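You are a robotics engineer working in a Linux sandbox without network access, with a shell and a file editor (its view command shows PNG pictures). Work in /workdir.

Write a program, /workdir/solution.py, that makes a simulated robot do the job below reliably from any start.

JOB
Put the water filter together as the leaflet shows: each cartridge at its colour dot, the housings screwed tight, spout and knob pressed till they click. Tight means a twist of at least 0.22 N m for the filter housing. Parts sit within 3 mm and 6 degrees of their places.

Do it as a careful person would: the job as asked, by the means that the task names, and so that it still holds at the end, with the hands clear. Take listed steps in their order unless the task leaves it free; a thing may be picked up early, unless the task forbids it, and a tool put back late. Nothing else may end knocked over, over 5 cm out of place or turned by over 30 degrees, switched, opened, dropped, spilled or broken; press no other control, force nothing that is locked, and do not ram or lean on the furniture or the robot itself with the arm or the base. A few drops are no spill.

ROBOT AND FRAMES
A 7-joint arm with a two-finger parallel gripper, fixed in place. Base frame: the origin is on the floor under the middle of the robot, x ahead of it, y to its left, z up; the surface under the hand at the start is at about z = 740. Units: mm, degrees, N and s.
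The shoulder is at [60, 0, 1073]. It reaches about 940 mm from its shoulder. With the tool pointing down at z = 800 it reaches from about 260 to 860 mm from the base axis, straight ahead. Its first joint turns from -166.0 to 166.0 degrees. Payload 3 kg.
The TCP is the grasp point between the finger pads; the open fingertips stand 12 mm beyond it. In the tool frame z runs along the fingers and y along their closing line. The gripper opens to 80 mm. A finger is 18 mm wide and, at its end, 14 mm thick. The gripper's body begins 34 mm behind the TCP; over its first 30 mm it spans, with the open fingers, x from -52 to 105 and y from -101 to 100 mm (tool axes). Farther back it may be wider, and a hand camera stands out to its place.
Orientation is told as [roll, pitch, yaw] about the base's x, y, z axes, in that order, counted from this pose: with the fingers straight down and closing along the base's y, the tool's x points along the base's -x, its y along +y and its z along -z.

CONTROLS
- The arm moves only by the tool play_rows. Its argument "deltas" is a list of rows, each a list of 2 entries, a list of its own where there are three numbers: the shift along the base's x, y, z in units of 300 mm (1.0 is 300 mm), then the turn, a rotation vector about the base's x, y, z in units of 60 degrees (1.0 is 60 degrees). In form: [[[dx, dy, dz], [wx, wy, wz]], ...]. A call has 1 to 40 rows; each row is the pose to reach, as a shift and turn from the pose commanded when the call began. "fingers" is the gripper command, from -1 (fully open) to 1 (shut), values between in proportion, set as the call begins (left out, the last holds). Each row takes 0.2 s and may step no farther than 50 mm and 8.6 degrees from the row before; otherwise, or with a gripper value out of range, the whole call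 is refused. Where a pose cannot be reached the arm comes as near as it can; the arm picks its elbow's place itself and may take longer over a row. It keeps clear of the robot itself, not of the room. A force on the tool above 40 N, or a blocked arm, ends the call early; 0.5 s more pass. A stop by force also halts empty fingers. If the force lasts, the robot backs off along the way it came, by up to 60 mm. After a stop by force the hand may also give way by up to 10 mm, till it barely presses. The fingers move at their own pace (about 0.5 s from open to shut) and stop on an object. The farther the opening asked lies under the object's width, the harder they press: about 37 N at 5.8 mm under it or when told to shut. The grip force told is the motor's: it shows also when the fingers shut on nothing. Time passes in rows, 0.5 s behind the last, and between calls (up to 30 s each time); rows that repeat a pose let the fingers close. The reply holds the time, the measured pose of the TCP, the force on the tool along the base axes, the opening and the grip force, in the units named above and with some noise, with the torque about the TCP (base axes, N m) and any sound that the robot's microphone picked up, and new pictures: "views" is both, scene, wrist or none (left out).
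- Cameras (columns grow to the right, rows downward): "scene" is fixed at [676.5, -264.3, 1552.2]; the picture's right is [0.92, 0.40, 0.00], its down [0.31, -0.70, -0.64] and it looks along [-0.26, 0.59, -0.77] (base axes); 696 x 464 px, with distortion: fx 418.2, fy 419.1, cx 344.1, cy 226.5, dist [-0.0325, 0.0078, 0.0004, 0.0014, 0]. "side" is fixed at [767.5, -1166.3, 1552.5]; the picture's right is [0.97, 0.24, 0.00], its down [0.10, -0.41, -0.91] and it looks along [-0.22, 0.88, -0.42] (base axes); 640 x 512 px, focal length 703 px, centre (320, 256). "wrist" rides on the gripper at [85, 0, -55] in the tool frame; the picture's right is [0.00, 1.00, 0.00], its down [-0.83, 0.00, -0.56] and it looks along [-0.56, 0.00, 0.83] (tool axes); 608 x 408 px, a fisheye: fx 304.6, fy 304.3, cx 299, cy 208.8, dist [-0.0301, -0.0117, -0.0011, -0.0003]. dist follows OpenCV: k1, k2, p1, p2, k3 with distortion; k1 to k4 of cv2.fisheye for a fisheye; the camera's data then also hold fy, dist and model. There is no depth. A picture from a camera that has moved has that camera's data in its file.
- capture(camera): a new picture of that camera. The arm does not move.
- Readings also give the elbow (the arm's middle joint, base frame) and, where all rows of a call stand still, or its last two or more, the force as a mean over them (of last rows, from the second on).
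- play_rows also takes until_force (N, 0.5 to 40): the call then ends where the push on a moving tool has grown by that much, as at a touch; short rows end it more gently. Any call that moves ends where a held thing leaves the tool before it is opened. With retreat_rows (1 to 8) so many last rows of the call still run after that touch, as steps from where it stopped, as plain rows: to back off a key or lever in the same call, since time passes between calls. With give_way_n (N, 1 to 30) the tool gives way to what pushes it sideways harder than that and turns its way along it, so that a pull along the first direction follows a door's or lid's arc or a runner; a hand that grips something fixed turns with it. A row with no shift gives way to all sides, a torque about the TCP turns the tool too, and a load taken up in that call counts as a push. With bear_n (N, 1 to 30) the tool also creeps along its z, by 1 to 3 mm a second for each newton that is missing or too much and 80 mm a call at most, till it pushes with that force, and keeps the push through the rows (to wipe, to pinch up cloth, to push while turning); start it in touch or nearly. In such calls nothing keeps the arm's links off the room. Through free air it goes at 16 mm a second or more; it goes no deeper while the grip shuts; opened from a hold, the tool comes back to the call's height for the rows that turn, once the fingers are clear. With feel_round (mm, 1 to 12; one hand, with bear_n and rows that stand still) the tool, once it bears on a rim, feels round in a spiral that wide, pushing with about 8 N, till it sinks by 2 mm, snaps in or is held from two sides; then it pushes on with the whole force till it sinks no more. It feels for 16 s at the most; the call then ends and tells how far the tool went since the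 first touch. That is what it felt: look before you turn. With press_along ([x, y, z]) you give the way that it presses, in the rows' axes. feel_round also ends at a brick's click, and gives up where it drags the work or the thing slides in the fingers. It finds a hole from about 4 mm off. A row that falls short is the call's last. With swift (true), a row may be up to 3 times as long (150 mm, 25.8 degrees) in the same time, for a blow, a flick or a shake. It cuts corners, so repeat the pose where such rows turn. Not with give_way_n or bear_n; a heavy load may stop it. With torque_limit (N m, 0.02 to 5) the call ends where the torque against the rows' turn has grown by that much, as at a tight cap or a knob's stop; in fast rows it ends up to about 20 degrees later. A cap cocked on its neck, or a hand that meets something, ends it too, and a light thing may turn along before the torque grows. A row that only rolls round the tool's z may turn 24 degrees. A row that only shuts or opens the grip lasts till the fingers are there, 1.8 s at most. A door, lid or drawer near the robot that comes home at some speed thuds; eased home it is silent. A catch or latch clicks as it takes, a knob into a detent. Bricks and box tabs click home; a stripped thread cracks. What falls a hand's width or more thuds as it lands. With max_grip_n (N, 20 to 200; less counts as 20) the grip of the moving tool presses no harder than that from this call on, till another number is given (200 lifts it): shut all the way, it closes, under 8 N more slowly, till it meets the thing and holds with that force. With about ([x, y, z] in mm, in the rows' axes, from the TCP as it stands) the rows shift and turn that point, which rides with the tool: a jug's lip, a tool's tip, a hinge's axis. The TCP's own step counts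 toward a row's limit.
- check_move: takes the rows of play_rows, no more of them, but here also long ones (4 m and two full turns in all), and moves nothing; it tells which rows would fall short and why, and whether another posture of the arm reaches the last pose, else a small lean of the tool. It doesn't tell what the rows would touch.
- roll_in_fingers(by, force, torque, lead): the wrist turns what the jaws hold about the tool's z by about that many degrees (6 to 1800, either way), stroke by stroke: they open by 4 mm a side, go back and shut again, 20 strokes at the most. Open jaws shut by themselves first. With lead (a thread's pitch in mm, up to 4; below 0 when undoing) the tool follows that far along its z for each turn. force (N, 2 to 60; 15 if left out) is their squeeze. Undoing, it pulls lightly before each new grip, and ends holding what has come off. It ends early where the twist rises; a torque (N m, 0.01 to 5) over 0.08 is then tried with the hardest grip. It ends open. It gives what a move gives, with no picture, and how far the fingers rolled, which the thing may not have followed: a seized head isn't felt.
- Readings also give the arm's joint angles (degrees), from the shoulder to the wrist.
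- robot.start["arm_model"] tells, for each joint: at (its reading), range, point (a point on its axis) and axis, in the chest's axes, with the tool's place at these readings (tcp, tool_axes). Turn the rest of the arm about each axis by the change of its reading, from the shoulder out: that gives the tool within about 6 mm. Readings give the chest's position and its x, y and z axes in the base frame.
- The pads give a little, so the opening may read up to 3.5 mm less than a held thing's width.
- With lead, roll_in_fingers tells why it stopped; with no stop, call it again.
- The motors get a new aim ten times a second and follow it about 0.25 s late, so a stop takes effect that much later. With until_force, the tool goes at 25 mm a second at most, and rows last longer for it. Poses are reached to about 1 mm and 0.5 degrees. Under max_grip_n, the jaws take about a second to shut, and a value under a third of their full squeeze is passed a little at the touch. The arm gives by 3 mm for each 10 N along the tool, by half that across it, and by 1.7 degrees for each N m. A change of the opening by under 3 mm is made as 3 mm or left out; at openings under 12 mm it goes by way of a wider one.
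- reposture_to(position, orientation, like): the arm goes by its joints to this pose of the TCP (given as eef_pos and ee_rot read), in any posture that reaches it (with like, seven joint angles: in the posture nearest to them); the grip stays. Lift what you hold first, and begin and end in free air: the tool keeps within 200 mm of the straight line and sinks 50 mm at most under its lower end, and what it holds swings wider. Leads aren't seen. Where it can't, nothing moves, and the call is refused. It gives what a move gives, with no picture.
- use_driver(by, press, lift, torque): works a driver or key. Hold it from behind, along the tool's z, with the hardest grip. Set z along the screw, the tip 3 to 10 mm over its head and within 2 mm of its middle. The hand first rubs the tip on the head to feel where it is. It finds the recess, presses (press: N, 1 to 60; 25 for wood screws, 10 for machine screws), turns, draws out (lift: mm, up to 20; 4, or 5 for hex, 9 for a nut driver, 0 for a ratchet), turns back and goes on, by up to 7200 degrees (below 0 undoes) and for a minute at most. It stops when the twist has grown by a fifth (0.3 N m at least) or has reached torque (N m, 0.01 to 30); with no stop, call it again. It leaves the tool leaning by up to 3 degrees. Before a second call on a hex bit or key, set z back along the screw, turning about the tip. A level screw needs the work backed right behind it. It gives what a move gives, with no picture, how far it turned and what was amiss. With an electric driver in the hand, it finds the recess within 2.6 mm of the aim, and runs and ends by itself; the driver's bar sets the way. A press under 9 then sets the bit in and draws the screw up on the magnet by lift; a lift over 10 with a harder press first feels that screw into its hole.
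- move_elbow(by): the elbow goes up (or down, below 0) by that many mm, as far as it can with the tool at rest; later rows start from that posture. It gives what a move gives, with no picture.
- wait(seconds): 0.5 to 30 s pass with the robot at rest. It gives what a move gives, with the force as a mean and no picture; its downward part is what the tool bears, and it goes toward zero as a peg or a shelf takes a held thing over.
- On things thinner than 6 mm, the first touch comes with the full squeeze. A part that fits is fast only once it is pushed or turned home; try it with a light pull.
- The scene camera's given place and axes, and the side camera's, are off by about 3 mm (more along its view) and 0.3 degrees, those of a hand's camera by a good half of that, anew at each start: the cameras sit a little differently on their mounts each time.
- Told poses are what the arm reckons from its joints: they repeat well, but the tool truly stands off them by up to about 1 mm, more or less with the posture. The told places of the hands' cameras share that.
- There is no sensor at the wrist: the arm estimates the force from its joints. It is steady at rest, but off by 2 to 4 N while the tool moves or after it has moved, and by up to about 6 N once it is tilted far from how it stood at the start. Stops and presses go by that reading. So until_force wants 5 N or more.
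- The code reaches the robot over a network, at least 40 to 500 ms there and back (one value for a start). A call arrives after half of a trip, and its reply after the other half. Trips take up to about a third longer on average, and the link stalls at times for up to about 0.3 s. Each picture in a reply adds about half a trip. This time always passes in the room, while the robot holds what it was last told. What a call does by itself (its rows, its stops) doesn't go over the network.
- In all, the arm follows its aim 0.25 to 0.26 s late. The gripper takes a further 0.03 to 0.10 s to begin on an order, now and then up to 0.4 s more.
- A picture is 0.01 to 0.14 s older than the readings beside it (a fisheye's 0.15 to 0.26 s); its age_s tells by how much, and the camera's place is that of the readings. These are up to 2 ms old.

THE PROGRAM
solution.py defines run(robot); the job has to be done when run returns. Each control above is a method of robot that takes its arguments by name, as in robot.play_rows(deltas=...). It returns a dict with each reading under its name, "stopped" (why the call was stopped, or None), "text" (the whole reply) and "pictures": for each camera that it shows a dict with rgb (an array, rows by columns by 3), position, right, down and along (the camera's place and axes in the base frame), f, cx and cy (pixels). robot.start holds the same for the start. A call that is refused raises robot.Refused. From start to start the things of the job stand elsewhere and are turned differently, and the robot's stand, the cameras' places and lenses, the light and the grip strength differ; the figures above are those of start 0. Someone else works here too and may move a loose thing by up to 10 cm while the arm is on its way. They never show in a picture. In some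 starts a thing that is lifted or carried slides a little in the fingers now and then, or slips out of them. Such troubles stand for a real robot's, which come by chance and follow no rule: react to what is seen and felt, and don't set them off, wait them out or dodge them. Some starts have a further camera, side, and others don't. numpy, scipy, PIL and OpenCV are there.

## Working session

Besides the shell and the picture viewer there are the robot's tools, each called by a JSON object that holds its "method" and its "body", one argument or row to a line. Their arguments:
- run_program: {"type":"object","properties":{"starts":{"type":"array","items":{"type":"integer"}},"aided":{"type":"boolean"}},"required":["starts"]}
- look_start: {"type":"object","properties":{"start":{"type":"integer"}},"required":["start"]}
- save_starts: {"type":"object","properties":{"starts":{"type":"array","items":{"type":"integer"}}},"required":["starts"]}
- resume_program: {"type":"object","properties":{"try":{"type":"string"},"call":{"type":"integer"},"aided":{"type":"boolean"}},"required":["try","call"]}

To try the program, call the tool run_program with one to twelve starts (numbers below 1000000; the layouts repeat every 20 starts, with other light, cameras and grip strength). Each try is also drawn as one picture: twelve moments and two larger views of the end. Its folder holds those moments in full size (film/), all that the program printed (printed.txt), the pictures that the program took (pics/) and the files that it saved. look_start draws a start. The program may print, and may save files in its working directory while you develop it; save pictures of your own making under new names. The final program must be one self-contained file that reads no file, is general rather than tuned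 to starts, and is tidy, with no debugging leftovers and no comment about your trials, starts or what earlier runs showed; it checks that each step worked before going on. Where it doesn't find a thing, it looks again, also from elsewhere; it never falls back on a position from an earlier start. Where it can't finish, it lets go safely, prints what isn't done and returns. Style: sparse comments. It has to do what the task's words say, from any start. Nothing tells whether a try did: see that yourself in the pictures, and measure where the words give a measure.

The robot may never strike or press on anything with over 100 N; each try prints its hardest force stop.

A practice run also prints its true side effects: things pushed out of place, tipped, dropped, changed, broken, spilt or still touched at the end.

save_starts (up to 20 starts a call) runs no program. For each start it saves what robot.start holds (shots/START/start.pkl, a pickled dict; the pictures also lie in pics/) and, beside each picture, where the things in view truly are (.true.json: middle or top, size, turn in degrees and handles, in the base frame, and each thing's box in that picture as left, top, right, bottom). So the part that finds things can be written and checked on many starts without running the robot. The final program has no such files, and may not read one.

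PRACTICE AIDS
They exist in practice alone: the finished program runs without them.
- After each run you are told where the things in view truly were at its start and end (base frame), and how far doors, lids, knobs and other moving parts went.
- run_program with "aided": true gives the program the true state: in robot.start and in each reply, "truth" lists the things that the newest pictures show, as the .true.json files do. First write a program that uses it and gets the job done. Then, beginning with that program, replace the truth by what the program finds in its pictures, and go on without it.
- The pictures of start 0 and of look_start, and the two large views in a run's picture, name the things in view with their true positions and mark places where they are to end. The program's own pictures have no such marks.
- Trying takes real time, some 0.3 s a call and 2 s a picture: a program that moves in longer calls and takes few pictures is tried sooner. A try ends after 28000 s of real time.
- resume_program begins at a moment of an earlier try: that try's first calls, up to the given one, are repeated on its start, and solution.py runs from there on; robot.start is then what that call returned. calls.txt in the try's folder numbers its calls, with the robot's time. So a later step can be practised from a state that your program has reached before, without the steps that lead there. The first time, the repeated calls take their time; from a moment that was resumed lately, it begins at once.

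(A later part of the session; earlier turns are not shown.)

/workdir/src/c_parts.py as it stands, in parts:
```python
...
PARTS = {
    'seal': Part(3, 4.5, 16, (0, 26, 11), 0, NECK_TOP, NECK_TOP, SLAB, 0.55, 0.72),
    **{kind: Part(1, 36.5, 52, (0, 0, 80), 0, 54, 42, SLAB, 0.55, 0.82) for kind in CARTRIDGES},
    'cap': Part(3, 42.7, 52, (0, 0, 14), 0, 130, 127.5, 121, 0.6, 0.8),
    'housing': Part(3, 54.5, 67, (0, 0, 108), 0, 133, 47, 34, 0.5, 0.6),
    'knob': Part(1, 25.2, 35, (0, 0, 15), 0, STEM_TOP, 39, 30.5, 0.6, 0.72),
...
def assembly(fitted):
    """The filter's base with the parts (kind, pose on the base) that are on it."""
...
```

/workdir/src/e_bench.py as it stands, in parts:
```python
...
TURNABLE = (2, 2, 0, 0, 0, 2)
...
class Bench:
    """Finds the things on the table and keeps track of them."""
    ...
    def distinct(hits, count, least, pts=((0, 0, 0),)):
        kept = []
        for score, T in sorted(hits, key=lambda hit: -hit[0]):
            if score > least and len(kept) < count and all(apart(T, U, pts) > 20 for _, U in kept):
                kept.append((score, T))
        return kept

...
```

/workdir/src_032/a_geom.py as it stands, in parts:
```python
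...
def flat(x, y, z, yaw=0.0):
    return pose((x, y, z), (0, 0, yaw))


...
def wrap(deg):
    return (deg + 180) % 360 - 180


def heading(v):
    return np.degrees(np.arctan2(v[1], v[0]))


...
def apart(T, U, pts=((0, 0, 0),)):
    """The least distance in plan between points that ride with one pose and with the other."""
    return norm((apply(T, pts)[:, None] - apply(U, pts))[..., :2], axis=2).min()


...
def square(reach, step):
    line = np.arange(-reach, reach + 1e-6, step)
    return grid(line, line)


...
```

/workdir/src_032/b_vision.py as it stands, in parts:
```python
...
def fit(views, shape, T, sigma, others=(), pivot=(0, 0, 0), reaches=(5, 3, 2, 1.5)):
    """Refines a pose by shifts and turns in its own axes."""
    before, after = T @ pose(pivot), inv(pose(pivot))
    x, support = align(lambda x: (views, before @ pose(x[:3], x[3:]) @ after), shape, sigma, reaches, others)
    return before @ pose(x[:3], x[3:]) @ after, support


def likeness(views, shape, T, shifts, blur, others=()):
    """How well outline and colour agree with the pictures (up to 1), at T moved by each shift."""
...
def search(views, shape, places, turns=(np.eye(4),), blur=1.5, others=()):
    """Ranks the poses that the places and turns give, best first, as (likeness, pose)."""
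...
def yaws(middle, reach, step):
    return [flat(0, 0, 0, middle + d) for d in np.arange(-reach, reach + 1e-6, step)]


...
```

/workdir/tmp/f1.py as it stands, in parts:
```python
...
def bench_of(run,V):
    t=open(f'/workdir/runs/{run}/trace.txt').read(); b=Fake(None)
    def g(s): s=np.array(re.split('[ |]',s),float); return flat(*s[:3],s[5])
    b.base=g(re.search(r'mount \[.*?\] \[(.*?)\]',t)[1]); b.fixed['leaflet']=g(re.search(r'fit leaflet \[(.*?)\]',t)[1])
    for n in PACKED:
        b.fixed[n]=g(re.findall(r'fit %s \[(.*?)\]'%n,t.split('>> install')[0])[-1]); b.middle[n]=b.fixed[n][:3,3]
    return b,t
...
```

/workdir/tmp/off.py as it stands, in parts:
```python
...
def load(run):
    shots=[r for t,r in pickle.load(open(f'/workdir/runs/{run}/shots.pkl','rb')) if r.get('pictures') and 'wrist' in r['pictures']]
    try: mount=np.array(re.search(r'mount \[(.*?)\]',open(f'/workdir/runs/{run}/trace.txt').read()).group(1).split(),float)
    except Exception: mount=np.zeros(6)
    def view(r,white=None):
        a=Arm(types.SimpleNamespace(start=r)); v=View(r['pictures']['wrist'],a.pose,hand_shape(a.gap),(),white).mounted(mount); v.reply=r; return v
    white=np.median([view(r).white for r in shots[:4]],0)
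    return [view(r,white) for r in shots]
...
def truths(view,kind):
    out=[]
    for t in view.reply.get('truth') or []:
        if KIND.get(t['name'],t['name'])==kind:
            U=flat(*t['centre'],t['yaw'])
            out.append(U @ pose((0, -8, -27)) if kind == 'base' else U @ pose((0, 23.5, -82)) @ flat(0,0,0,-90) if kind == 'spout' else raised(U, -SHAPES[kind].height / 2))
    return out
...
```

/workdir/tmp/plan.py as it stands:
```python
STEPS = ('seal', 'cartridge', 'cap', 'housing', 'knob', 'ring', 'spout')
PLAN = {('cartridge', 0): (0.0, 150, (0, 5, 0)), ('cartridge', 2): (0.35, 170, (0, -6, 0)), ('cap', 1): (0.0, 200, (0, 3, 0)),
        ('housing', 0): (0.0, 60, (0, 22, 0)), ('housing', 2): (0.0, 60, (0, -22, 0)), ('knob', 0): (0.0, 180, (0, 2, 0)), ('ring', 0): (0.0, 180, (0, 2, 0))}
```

View /workdir/runs/034_start1/film.png

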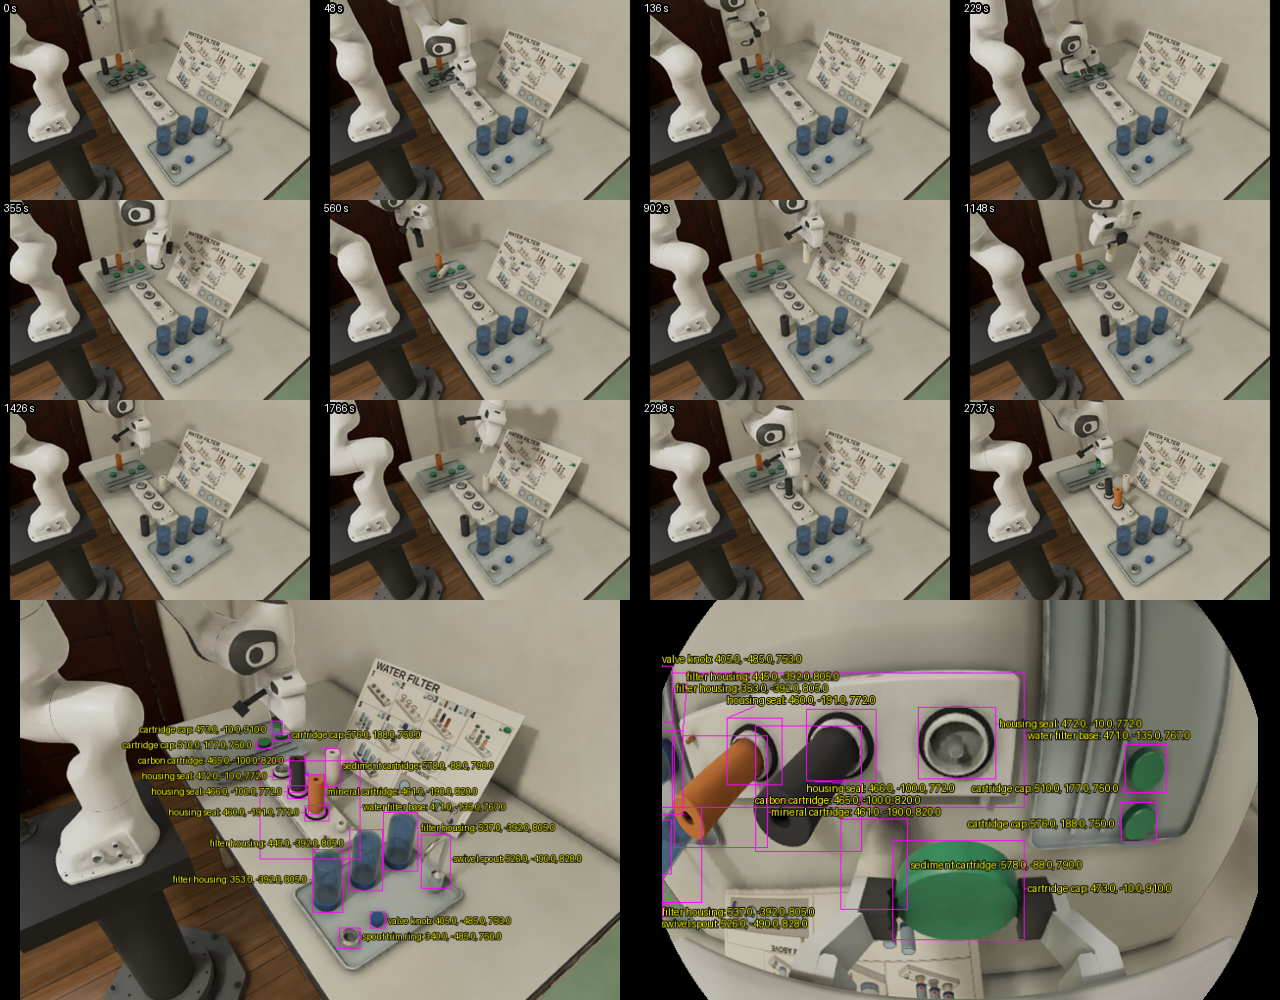

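```bash
cd /workdir/tmp && cat > fb.py <<'E'
from f1 import *
def state_at(t,pos):
    done=[]
    for m in re.finditer(r'>> install (.*?) \((.*?)\) cpu',t[:pos]): done.append((m[1],eval(m[2])))
    return done[:-1]
def best2(views,shape,places,turns,blur,others=(),n=3):
    out=[]
    for _,T in Bench.distinct(search(views,shape,places,turns,blur,others),n,-1):
        T=search(views,shape,T[:3,3]+square(6,1),yaws(heading(T[:,0]),4,1),1.5,others)[0][1]
        T,sup=fit(views,shape,T,TURNABLE,others)
        out.append((likeness(views,shape,T,np.zeros((1,3)),1.5,others)[0],sup,T))
    return sorted(out,key=lambda h:-h[0]-h[1])
for run in sys.argv[1:]:
    V=load(run); b,t=bench_of(run,V); n=0
    for m in re.finditer(r'>> find_base cpu.*?(?=>>|!!)',t,re.S):
        done=state_at(t,m.start())
        if '034' in run and len(done)>3 and 'start1' in run: continue
        model=assembly([(k,flat(*xy,PARTS[k].home)) for k,xy in done])
        n+=1
        if n>5 and '034' in run: break
        for k in re.findall(r'LOOK (\d+)',m[0]):
            v=V[int(k)]; tr=truths(v,'base')
            if not tr: continue
            t0=time.time(); H=best2([v],model,b.base[:3,3]+square(156,6),yaws(heading(b.base[:,0])+1.3,45,3),2.5)
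            print(run[4:],k,len(done),' | '.join('lik %.2f sup %.2f err %.1f %.1f'%(l,s,apart(T,tr[0]),wrap(heading(T[:,0])-heading(tr[0][:,0]))) for l,s,T in H[:2]),'%.1fs'%(time.time()-t0),flush=True)
E
timeout 550 python fb.py 034_start1 034_start7 027_start12 027_start13 027_start15 028_start16 027_start16 027_start6
```

```text
start1 3 0 lik 0.93 sup 0.97 err 1.5 -0.3 | lik 0.50 sup 0.55 err 88.9 -1.1 1.3s
start1 31 3 lik 0.40 sup 0.53 err 2.1 2.0 | lik 0.44 sup 0.27 err 86.2 18.0 2.2s
start1 32 3 lik 0.49 sup 0.53 err 1.3 1.5 | lik 0.50 sup 0.25 err 86.6 18.5 2.2s
start1 33 3 lik 0.36 sup 0.52 err 88.1 4.5 | lik 0.35 sup 0.47 err 4.0 3.9 2.2s
start1 47 3 lik 0.48 sup 0.42 err 3.7 1.5 | lik 0.29 sup 0.30 err 172.3 38.1 2.2s
start1 48 3 lik 0.49 sup 0.19 err 215.0 -36.6 | lik 0.48 sup 0.20 err 93.2 -22.2 2.2s
start1 49 3 lik 0.42 sup 0.19 err 157.8 47.1 | lik 0.40 sup 0.14 err 203.1 18.0 2.1s
start1 50 3 lik 0.52 sup 0.30 err 9.0 3.5 | lik 0.42 sup 0.26 err 88.0 15.6 2.4s
start1 51 3 lik 0.45 sup 0.51 err 170.2 -42.5 | lik 0.53 sup 0.38 err 4.0 1.9 2.2s
start1 52 3 lik 0.46 sup 0.39 err 4.8 3.0 | lik 0.38 sup 0.27 err 84.3 15.0 2.2s
start1 64 3 lik 0.59 sup 0.80 err 2.9 -0.5 | lik 0.43 sup 0.20 err 83.5 38.5 2.2s
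start1 65 3 lik 0.51 sup 0.20 err 94.4 -22.2 | lik 0.47 sup 0.19 err 213.8 -36.7 2.2s
start1 66 3 lik 0.38 sup 0.14 err 203.9 17.7 | lik 0.34 sup 0.15 err 181.3 -9.3 2.1s
start7 3 0 lik 0.89 sup 0.88 err 1.2 -0.1 | lik 0.62 sup 0.32 err 72.3 3.2 1.4s
start7 31 3 lik 0.62 sup 0.85 err 1.4 -0.2 | lik 0.47 sup 0.24 err 166.8 21.6 2.3s
start7 32 3 lik 0.68 sup 0.86 err 1.5 -0.1 | lik 0.47 sup 0.46 err 181.0 2.9 2.2s
start7 48 3 lik 0.60 sup 0.79 err 1.5 -0.1 | lik 0.49 sup 0.24 err 167.5 22.0 2.1s
start7 49 3 lik 0.49 sup 0.25 err 169.0 18.3 | lik 0.39 sup 0.17 err 77.4 -40.3 2.1s
start7 50 3 lik 0.47 sup 0.30 err 176.0 32.0 | lik 0.36 sup 0.16 err 162.9 46.1 2.3s
start7 51 3 lik 0.62 sup 0.86 err 1.5 -0.2 | lik 0.47 sup 0.21 err 168.8 21.6 2.0s
start7 52 3 lik 0.63 sup 0.85 err 1.7 -0.1 | lik 0.57 sup 0.23 err 166.9 19.6 1.9s
start7 77 3 lik 0.64 sup 0.81 err 1.5 -0.1 | lik 0.50 sup 0.41 err 21.2 -10.4 1.9s
start12 3 0 lik 0.90 sup 0.95 err 1.4 -0.0 | lik 0.49 sup 0.55 err 90.6 -0.7 1.1s
start12 26 2 lik 0.65 sup 0.94 err 2.0 -0.2 | lik 0.49 sup 0.34 err 86.1 -28.9 1.6s
start12 27 2 lik 0.67 sup 0.88 err 2.1 -0.2 | lik 0.58 sup 0.42 err 175.1 -27.6 1.6s
start12 36 2 lik 0.63 sup 0.91 err 2.1 -0.1 | lik 0.45 sup 0.29 err 89.8 -0.3 1.6s
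start12 37 2 lik 0.70 sup 0.91 err 1.9 -0.2 | lik 0.60 sup 0.40 err 174.6 -27.9 1.6s
start12 38 2 lik 0.66 sup 0.97 err 1.9 -0.2 | lik 0.46 sup 0.34 err 21.2 20.2 1.4s
start12 39 2 lik 0.55 sup 0.26 err 160.7 35.7 | lik 0.53 sup 0.20 err 106.5 17.8 1.2s
start12 77 9 lik 0.97 sup 0.98 err 1.2 0.3 | lik 0.67 sup 0.44 err 22.8 -9.5 1.2s
start12 78 9 lik 0.98 sup 0.98 err 0.8 0.3 | lik 0.55 sup 0.31 err 18.7 -26.4 1.2s
start13 3 0 lik 0.75 sup 0.70 err 0.8 -0.1 | lik 0.53 sup 0.39 err 31.6 -32.5 1.1s
start13 68 10 lik 0.91 sup 0.83 err 1.4 0.2 | lik 0.63 sup 0.45 err 23.6 -11.3 1.5s
start13 76 10 lik 0.92 sup 0.81 err 1.4 0.2 | lik 0.58 sup 0.44 err 23.7 -11.3 1.5s
start13 104 13 lik 0.87 sup 0.68 err 0.9 -0.1 | lik 0.52 sup 0.43 err 90.3 0.1 1.9s
start13 105 13 lik 0.89 sup 0.73 err 0.9 -0.0 | lik 0.50 sup 0.39 err 169.8 -43.4 1.8s
start15 3 0 lik 0.95 sup 0.94 err 1.1 0.3 | lik 0.63 sup 0.48 err 90.4 -2.6 1.1s
start15 26 2 lik 0.69 sup 0.88 err 0.9 0.1 | lik 0.46 sup 0.21 err 75.5 -14.9 1.5s
start15 34 2 lik 0.70 sup 0.89 err 0.6 0.2 | lik 0.54 sup 0.33 err 177.3 -24.4 1.6s
start15 35 2 lik 0.67 sup 0.88 err 1.0 0.2 | lik 0.48 sup 0.32 err 176.7 -24.0 1.6s
start15 44 2 lik 0.68 sup 0.90 err 0.7 0.2 | lik 0.49 sup 0.37 err 89.8 14.6 1.8s
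start16 3 0 lik 0.84 sup 0.77 err 1.4 -0.3 | lik 0.44 sup 0.41 err 91.2 -2.8 1.3s
start16 86 12 lik 0.84 sup 0.62 err 2.0 0.3 | lik 0.45 sup 0.38 err 92.0 -1.0 2.2s
start16 87 12 lik 0.83 sup 0.73 err 1.2 0.4 | lik 0.42 sup 0.36 err 176.9 -22.2 2.1s
start16 92 12 lik 0.83 sup 0.65 err 1.7 0.3 | lik 0.45 sup 0.38 err 91.6 0.3 2.2s
start16 93 12 lik 0.83 sup 0.68 err 0.7 0.6 | lik 0.42 sup 0.42 err 176.9 -22.1 2.1s
start16 98 12 lik 0.83 sup 0.61 err 1.8 0.3 | lik 0.44 sup 0.37 err 91.9 -1.3 2.2s
start16 99 12 lik 0.81 sup 0.71 err 1.4 0.4 | lik 0.43 sup 0.31 err 89.4 -5.0 2.1s
start16 108 12 lik 0.83 sup 0.62 err 1.6 0.4 | lik 0.47 sup 0.36 err 88.3 1.4 2.2s
start16 109 12 lik 0.82 sup 0.68 err 1.3 0.3 | lik 0.46 sup 0.30 err 89.4 -4.7 2.3s
start16 122 12 lik 0.84 sup 0.64 err 1.7 0.3 | lik 0.53 sup 0.35 err 213.5 -27.7 2.4s
start16 123 12 lik 0.84 sup 0.67 err 1.2 0.3 | lik 0.46 sup 0.31 err 87.7 -29.1 2.3s
start16 126 12 lik 0.84 sup 0.60 err 1.8 0.3 | lik 0.44 sup 0.39 err 91.9 -0.4 2.2s
start16 127 12 lik 0.85 sup 0.68 err 1.7 0.5 | lik 0.42 sup 0.32 err 87.9 -4.3 2.3s
start16 3 0 lik 0.87 sup 0.79 err 0.9 -0.6 | lik 0.42 sup 0.41 err 90.6 -2.9 1.3s
start16 101 14 lik 0.85 sup 0.65 err 1.6 -0.6 | lik 0.46 sup 0.38 err 91.0 -1.0 2.4s
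start16 102 14 lik 0.84 sup 0.71 err 1.0 -0.5 | lik 0.41 sup 0.50 err 176.5 -22.9 2.3s
start16 144 14 lik 0.84 sup 0.68 err 1.7 -0.7 | lik 0.39 sup 0.37 err 91.5 -0.0 2.4s
start16 145 14 lik 0.84 sup 0.78 err 1.1 -0.5 | lik 0.43 sup 0.51 err 176.2 -23.6 2.3s
start16 187 14 lik 0.84 sup 0.61 err 1.5 -0.6 | lik 0.43 sup 0.31 err 91.2 -0.0 2.4s
start16 188 14 lik 0.84 sup 0.75 err 1.7 -0.5 | lik 0.41 sup 0.35 err 88.8 -3.8 2.3s
start16 230 14 lik 0.86 sup 0.66 err 1.4 -0.5 | lik 0.42 sup 0.38 err 90.7 -0.4 2.4s
start16 231 14 lik 0.87 sup 0.76 err 1.3 -0.5 | lik 0.47 sup 0.34 err 89.4 -5.8 2.4s
start16 273 14 lik 0.85 sup 0.68 err 1.6 -0.6 | lik 0.41 sup 0.38 err 91.3 0.0 2.4s
start16 274 14 lik 0.87 sup 0.77 err 1.3 -0.5 | lik 0.47 sup 0.33 err 89.2 -4.6 2.4s
start6 3 0 lik 0.90 sup 0.94 err 1.0 0.6 | lik 0.67 sup 0.56 err 169.0 42.7 1.3s
start6 21 1 lik 0.74 sup 0.88 err 1.1 -0.4 | lik 0.49 sup 0.20 err 82.4 -14.1 1.7s
start6 29 1 lik 0.78 sup 0.91 err 1.3 -0.4 | lik 0.42 sup 0.22 err 85.4 17.8 1.7s
start6 86 3 lik 0.49 sup 0.31 err 7.6 2.7 | lik 0.42 sup 0.31 err 88.3 -0.9 2.1s
start6 87 3 lik 0.63 sup 0.88 err 0.6 -0.1 | lik 0.40 sup 0.40 err 90.5 -4.5 2.1s
start6 88 3 lik 0.66 sup 0.91 err 0.3 -0.1 | lik 0.44 sup 0.50 err 89.7 5.5 2.1s
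start6 130 3 lik 0.59 sup 0.90 err 0.4 -0.2 | lik 0.37 sup 0.23 err 80.9 17.1 2.1s
start6 131 3 lik 0.63 sup 0.87 err 0.4 -0.1 | lik 0.36 sup 0.43 err 171.7 -38.3 2.1s
start6 133 3 lik 0.60 sup 0.91 err 0.6 -0.1 | lik 0.34 sup 0.22 err 85.0 19.9 2.1s
start6 134 3 lik 0.62 sup 0.88 err 0.7 -0.1 | lik 0.36 sup 0.40 err 171.2 -39.4 2.2s
start6 136 3 lik 0.59 sup 0.89 err 0.4 -0.2 | lik 0.36 sup 0.29 err 88.0 -0.2 2.2s
start6 137 3 lik 0.61 sup 0.89 err 0.6 -0.1 | lik 0.37 sup 0.39 err 171.5 -38.7 2.1s
start6 138 3 lik 0.62 sup 0.90 err 0.3 -0.1 | lik 0.39 sup 0.46 err 89.8 4.8 2.1s
start6 140 3 lik 0.59 sup 0.89 err 0.5 -0.1 | lik 0.42 sup 0.30 err 88.7 -1.1 2.2s
start6 141 3 lik 0.62 sup 0.86 err 0.6 -0.1 | lik 0.39 sup 0.40 err 90.8 -4.2 2.2s
```

```bash
cd /workdir; ls; wc src/*; cat mk.sh; cat src/e_bench.py
```

```text
__pycache__
dev.py
e10.py
e11.py
e12.py
e13.py
e14.py
e3.py
e4.py
e5.py
e6.py
e7.py
e8.py
e9.py
explore1.py
explore2.py
lib.py
mk.sh
pics
runs
shots
solution.py
src
src_027
src_032
start0
tmp
xlib.py
  170   761  6033 src/a_geom.py
  198  1432 10191 src/b_vision.py
  110   935  6347 src/c_parts.py
  185   960  7810 src/d_arm.py
  290  2018 16087 src/e_bench.py
  389  2412 19413 src/f_job.py
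   65   551  4264 src/z_dev.py
   27   133  1168 src/z_test.py
 1434  9202 71313 total
#!/bin/sh
cat src/a_geom.py src/b_vision.py src/c_parts.py src/d_arm.py src/e_bench.py src/f_job.py > solution.py
[ "$1" = final ] || cat src/z_dev.py >> solution.py
[ "$1" = test ] && cat tmp/plan.py src/z_test.py >> solution.py
python -m py_compile solution.py && wc -l solution.py


# ---------------------------------------------------------------- what stands where

UPRIGHT = (2, 2, 0.3, 0, 0, 0)
TURNABLE = (2, 2, 0, 0, 0, 2)
FREE = (4, 4, 5, 7, 7, 0)
BLOCKED = 100.0


class Bench:
    """Finds the things on the table and keeps track of them."""

    def __init__(self, arm):
        self.arm = arm
        self.white, self.mount = None, np.zeros(6)
        self.base, self.fitted, self.model = None, [], assembly([])
        self.fixed, self.loose = {}, {kind: [] for kind in PARTS}
        self.middle = {}

    def look(self):
        arm = self.arm
        arm.rows([STILL], views='wrist')
        load = [(SHAPES[arm.in_hand], arm.part)] if arm.in_hand else []
        return View(arm.reply['pictures']['wrist'], arm.pose, hand_shape(arm.gap), load, self.white).mounted(self.mount)

    def overlook(self, point, roll=0):
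        """A picture from high over a point, with the camera facing nearly straight down."""
        yaw = heading(point - SHOULDER) - roll
        tool = tool_pose(apply(flat(*point[:2], 0, yaw), (25, 0, 1075)), yaw, -20)
        self.arm.travel(tool, gap=None if self.arm.in_hand else 80)
        return self.look()

    def add(self, kind, T):
        self.fitted.append((kind, inv(self.base) @ T))
        self.model = assembly(self.fitted)
        self.loose[kind] = [U for U in self.loose[kind] if apart(U, T) > 20]

    def missing(self, kind):
        return PARTS[kind].count - sum(kind == other for other, _ in self.fitted)

    def others(self, *skip):
        things = [(SHAPES[kind], T) for kind, poses in self.loose.items() for T in poses]
        things += [(SHAPES[kind], T) for kind, T in self.fixed.items()]
        things += [] if self.base is None else [(self.model, self.base)]
        return [(shape, T) for shape, T in things if not any(T is U for U in skip)]

    def obstacles(self, *skip):
        return np.vstack([apply(T, shape.bulk) for shape, T in self.others(*skip)])

    def surroundings(self):
        """Spots that between them cover the table round the base and the trays."""
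        return [apply(self.base, (x, y, 0)) for x, y in ((0, -180), (0, 60), (-480, -120), (480, -120))]

    def on_base(self, places):
        return (np.abs(apply(inv(self.base), places))[..., :2] < (170, 50)).all(-1)

    def grounded(self, places, kind=None):
        """Puts places on the surface that a part would stand on there."""
        places = places * (1, 1, 0) + TABLE * UP
        for name in PACKED:
            local = np.abs(apply(inv(self.fixed[name]), places))
            places[(local[:, :2] < SHAPES[name].verts[:, :2].max(0)).all(1), 2] = TABLE + TRAY_FLOOR
        if kind == 'seal':
            local = np.abs(apply(inv(self.fixed['cartridge tray']), places) - (0, RAIL_LINE, 0))
            places[(local[:, :2] < (124, 17)).all(1), 2] = TABLE + TRAY_RIM
        places[self.on_base(places), 2] = TABLE + SLAB
        return places

    def survey(self):
        views = self.sweep()
        self.white = np.median([view.white for view in views], axis=0)
        self.calibrate()
        for view in views:
            view.mounted(self.mount)
        places = apply(self.base, square(170, 7) + (60, 200, 0))
        turns = yaws(heading(self.base[:, 0]), 36, 3)
        self.fixed['leaflet'] = self.best(views, SHAPES['leaflet'], places, turns, 3)[1]
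        for name in PACKED:
            self.find_tray(name, views)
        for name in reversed(PACKED):
            self.scan(name)

    def sweep(self):
        """Looks over the whole table for the two trays and the base between them."""
        places = square(860, 5) + (*SHOULDER[:2], TABLE + TRAY_FLOOR)
        places = places[(abs(norm((places - SHOULDER)[:, :2], axis=1) - 540) < 320) & (places[:, 0] > -150)]
        views = []
        for bearings, radius in (((55, 15, -25), 515), ((-45, -5, 35, 75), 580)):
            views += [self.overlook(apply(flat(*SHOULDER, bearing), (radius, 0, 0))) for bearing in bearings]
            hits = {name: self.distinct(search(views, SHAPES[kind], places), 3, PARTS[kind].likely)
                    for name, kind in (('cartridge tray', 'cap'), ('housing tray', 'housing'))}
            if all(hits.values()):
                self.middle = {name: np.mean([T[:3, 3] for _, T in found], 0) for name, found in hits.items()}
                left, right = self.middle.values()
                turns = [turn for flip in (0, 180) for turn in yaws(heading(right - left) + flip, 42, 3)]
                return views + self.find_base((left + right) / 2 - TRAY_FLOOR * UP, turns)
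        raise Trouble('the trays of parts were not found')

    @staticmethod
    def best(views, shape, places, turns, blur, others=()):
        score, T = search(views, shape, places, turns, blur, others)[0]
        return score, fit(views, shape, T, TURNABLE, others)[0]

    @staticmethod
    def distinct(hits, count, least, pts=((0, 0, 0),)):
        kept = []
        for score, T in sorted(hits, key=lambda hit: -hit[0]):
            if score > least and len(kept) < count and all(apart(T, U, pts) > 20 for _, U in kept):
                kept.append((score, T))
        return kept

    def calibrate(self):
        """Views of the base from several sides tell how the camera sits on the hand; one of them shows the dots."""
        views = []
        for z, turns in ((TRAVEL, (90, 0, -90)), (875, (-90, 0, 90))):
            for turn in turns:
                tool = self.base @ tool_pose((-20, -40 * (turn == 0), z - TABLE), 90 + turn)
                if views and self.arm.pose[2, 3] > z + 10:
                    self.arm.descend(tool)
                else:
                    self.arm.travel(tool)
                views.append(self.look())

        def state(x):
            return [view.mounted(x[:6]) for view in views], self.base @ flat(x[6], x[7], 0, x[8])

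        x, support = align(state, self.model, (2, 2, 2, 0.3, 0.3, 0.3, 5, 5, 2), (10, 6, 4, 3, 2, 1.5))
        if support < 0.6:
            raise Trouble('the views of the base do not agree')
        self.mount, self.base = x[:6], state(x)[1]
        r, b, v = (tone.mean(1) for tone in views[4].tones(np.array([apply(self.base, dot + grid((-2, 0, 2))) for dot in DOTS])))
        merit = {'sediment cartridge': v, 'carbon cartridge': -v, 'mineral cartridge': 2 * (r - b)}
        self.order = max(permutations(CARTRIDGES), key=lambda order: sum(merit[kind][k] for k, kind in enumerate(order)))

    def find_tray(self, name, views):
        places = self.middle[name] * (1, 1, 0) + TABLE * UP + square(120, 6)
        turns = yaws(heading(self.fixed[name][:, 0]), 32, 4) if name in self.fixed else yaws(0, 90, 3)
        T = self.best(views, RIMS[name], places, turns, 3)[1]
        ends = [attitude(T) @ flat(0, 0, 0, flip) for flip in (0, 180)]
        self.fixed[name] = self.best(views, SHAPES[name], T[:3, 3] + square(3, 1), ends, 1.5)[1]
        self.middle[name] = self.fixed[name][:3, 3]

    def scan(self, name, spots=()):
        """Looks for all that is left of a tray's parts: on it, round further spots, then from other sides."""
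        rated = {kind: [] for kind in PACKED[name]}

        def keep(kind, least):
            self.loose[kind] = [T for _, T in self.distinct(rated[kind], self.missing(kind), least, SHAPES[kind].axis)]
            return len(self.loose[kind]) == self.missing(kind)

        for rolls, k in product(((0, -90), (70, -150)), range(1 + len(spots))):
            point = [self.middle[name], *spots][k]
            views = [self.overlook(point, roll) for roll in rolls]
            if k == 0:
                self.find_tray(name, views)
            for upright in (True, False):
                for kind in [kind for kind in rated if not keep(kind, PARTS[kind].sure)]:
                    rated[kind] += self.find(kind, views, point, upright)
                    keep(kind, PARTS[kind].sure)
            if all(len(self.loose[kind]) == self.missing(kind) for kind in rated):
                return True
        for kind in rated:
            keep(kind, PARTS[kind].likely)
        return False

    def find(self, kind, views, point, upright):
        """Further parts of a kind round a point, as (rating, pose)."""
        shape, others = SHAPES[kind], self.others()
        if not (upright or shape.colour):
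            return []
        if kind == 'spout':
            holders = [apply(self.fixed['housing tray'] @ flat(0, 0, 0, flip), HOLDER) for flip in (0, 180)]
            return [self.best(views, shape, np.vstack([p + square(12, 2) for p in holders]), yaws(0, 180, 6), 1.5, others)]
        step, turns, blur = (3, [np.eye(4)], 1.5) if upright else (4, fallen(kind), 2.5)
        hits = search(views, shape, self.grounded(point + square(240, step), kind), turns, blur, others)
        taken = [self.base @ T for _, T in self.fitted]
        taken += [T @ SHAPES[k].middle for k, poses in self.loose.items() for T in poses if upright or k == kind]
        rated = []
        for _, T in self.distinct(hits, 10, PARTS[kind].likely - (0.1 if upright else 0.2)):
            T, support = self.refine(views, kind, T, others)
            if support > 0.4 and apply(T, shape.verts)[:, 2].min() > TABLE - 7 and all(apart(T @ shape.middle, U) > 25 for U in taken):
                rated.append(((likeness(views, shape, T, np.zeros((1, 3)), 1.5, others)[0] + support) / 2, T))
        return rated

    def refine(self, views, kind, T, others):
        """Fits a part; one that stands is taken to be level unless that is clearly wrong."""
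        shape, level = SHAPES[kind], (T, -1)
        if tilt(T) < 45:
            start = T if tilt(T) < 0.1 else pose(self.grounded((T @ shape.middle)[None, :3, 3], kind)[0])
            level = fit(views, shape, start, UPRIGHT, others, reaches=(4, 3, 2, 1.5))
            if level[1] > 0.65 or not shape.colour:
                return level
        free = fit(views, shape, T, FREE, others, shape.middle[:3, 3], reaches=(9, 7, 5, 3, 2, 1.5))
        return free if free[1] > level[1] + 0.2 else level

    def refind(self, views, kind, T, reach=4):
        """The exact pose of a part that the last view shows about where it was, else None."""
        shape, others = SHAPES[kind], self.others(T)
        step = min(1.5, 2 / views[-1].scale(apply(T, shape.height * UP)))
        score, U = search(views, shape, T[:3, 3] + square(reach, step), [attitude(T)], 2, others)[0]
        if min(score, likeness(views[-1:], shape, U, np.zeros((1, 3)), 2, others)[0] + 0.1) < PARTS[kind].likely - 0.05:
            return None
        return (fit(views, shape, U, TURNABLE, others) if kind == 'spout' else self.refine(views, kind, U, others))[0]

    def unchanged(self, view):
        """Whether the loose parts that show well near the hand are still in their places."""
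        for kind, poses in self.loose.items():
            for T in poses:
                if apart(T, view.tool) < 200 and view.visible(apply(T, SHAPES[kind].verts[::3]), self.others(T)).mean() > 0.8:
                    if self.refind([view], kind, T) is None:
                        return False
        return True

    def follow_base(self, view, xy):
        """Refines the base's pose round one of its seats; tells whether it is still about where it was."""
        others = self.others(self.base)
        turns = [turn @ flat(-xy[0], -xy[1], 0) for turn in yaws(heading(self.base[:, 0]), 1, 1)]
        score, T = search([view], self.model, apply(self.base, (*xy, 0)) + square(4, 1), turns, 2, others)[0]
        T, support = fit([view], self.model, T, (2, 2, 0, 0, 0, 0.5), others, pivot=(*xy, 0))
        if score > 0.25 and support > 0.5:
            self.base = T
        return self.base is T

    def measure_held(self, view):
        """Follows the held part as it slides or swings between the pads."""
        arm, view.load = self.arm, ()
        shape, pivot, spin = SHAPES[arm.in_hand], inv(arm.held)[:3, 3], 0.5 * (arm.in_hand == 'spout')
        T, support = fit([view], shape, view.tool @ arm.held, (1.5, 1, 1.5, 0.5, 1, spin), pivot=pivot)
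        if support < 0.6:
            turns = [attitude(view.tool) @ pose(turn=turn) @ arm.held for turn in grid(range(-15, 16, 5), range(-21, 22, 3))]
            places = apply(view.tool, grid(np.arange(-9, 9.1, 1.5), (0,), np.arange(-12, 30.1, 1.5)))
            fits = [fit([view], shape, U, (2, 1, 3, 2, 2, spin), pivot=pivot) for _, U in search([view], shape, places, turns, 3)[:6]]
            U, rival = max(fits, key=lambda found: found[1])
            if rival > max(0.5, support + 0.15):
                T = U
            elif support < 0.35:
                if shape.colour:
                    raise Trouble(f'the {arm.in_hand} does not sit well in the fingers')
                T = view.tool @ arm.held
        arm.held, view.load = inv(view.tool) @ T, [(shape, T)]

    def find_base(self, point=None, turns=None):
        if point is None:
            point, turns = self.base[:3, 3], yaws(heading(self.base[:, 0]), 45, 3)
        views = []
        for roll in (0, -70, 70):
            views.append(self.overlook(point, roll))
            score, T = self.best(views, self.model, point + square(156, 6), turns, 2.5)
            if score > 0.8 - 0.1 * len(views) and views[-1].visible(apply(T, self.model.verts[:8] + 2 * SLAB * UP)).mean() > 0.7:
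                self.base = T
                return views
        raise Trouble('the base was not found')

    def cramp(self, tool, gap, points, grasping=False):
        """How close the hand comes to the points and to the surface, and the wrist to its limits."""
        boxes = hand_boxes(gap)[:None if grasping else -1]
        low, high = boxes.transpose(1, 0, 2)[:, :, None]
        local = apply(inv(tool), points[norm(points[:, :2] - tool[:2, 3], axis=1) < 180 + 330 * norm(tool[:2, 2])])
        out = np.maximum(low - local, local - high)
        beside = (norm(out.clip(0), axis=2) + out.max(2).clip(max=0)).min(1, initial=100)
        corners = apply(tool, np.vstack([grid(*box.T) for box in boxes]))
        over = (corners - self.grounded(corners))[:, 2].reshape(len(boxes), -1).min(1)
        roll = roll_needed(tool)
        nearest = span(at_height(tool, max(tool[2, 3], SHOULDER[2] + FLANGE * tool[2, 2])))
        room = np.r_[beside, over + 3, 140 - abs(roll + 45), STRETCHED + 5 - span(tool), (nearest - FOLDED) / 3]
        return np.exp(-room / 4).sum() + 0.05 * (roll / 90) ** 2 + BLOCKED * (int(room.min() < 2) + strained(tool))

    def roomiest(self, tools, gap, skip=None):
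        """Of some poses of the tool the one that keeps the hand best clear of all but the part to be grasped."""
        points = self.obstacles(skip)
        grasping = any(skip is T for poses in self.loose.values() for T in poses)
        return min(tools, key=lambda tool: self.cramp(tool, gap, points, grasping))

    def in_the_way(self, T, tools, gap):
        """The standing part (kind, pose) that most hinders a grip which only such parts hinder, or None."""
        near = [(kind, U) for kind, poses in self.loose.items() for U in poses
                if U is not T and kind != 'spout' and tilt(U) < 45 and apart(U, T) < 250]
        firm = self.obstacles(T, *(U for _, U in near))
        costs = np.array([[self.cramp(tool, gap, apply(U, SHAPES[kind].bulk), True) for kind, U in near]
                          for tool in tools if self.cramp(tool, gap, firm, True) < BLOCKED])
        return near[costs[costs.clip(max=BLOCKED + 10).sum(1).argmin()].argmax()] if costs.size else None

    def free_places(self, kind):
        """Places on and between the trays at which a standing part would touch nothing."""
        sides = ConvexHull(np.vstack([apply(self.fixed[name], SHAPES[name].verts)[:, :2] for name in PACKED])).equations
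        places = self.grounded(self.base[:3, 3] + square(600, 24))
        within = (places[:, :2] @ sides[:, :2].T + sides[:, 2]).max(1) < -SHAPES[kind].radius
        clear = KDTree(self.obstacles()[:, :2]).query(places[:, :2])[0] > SHAPES[kind].radius + 14
        return places[within & clear & ~self.on_base(places)]
```

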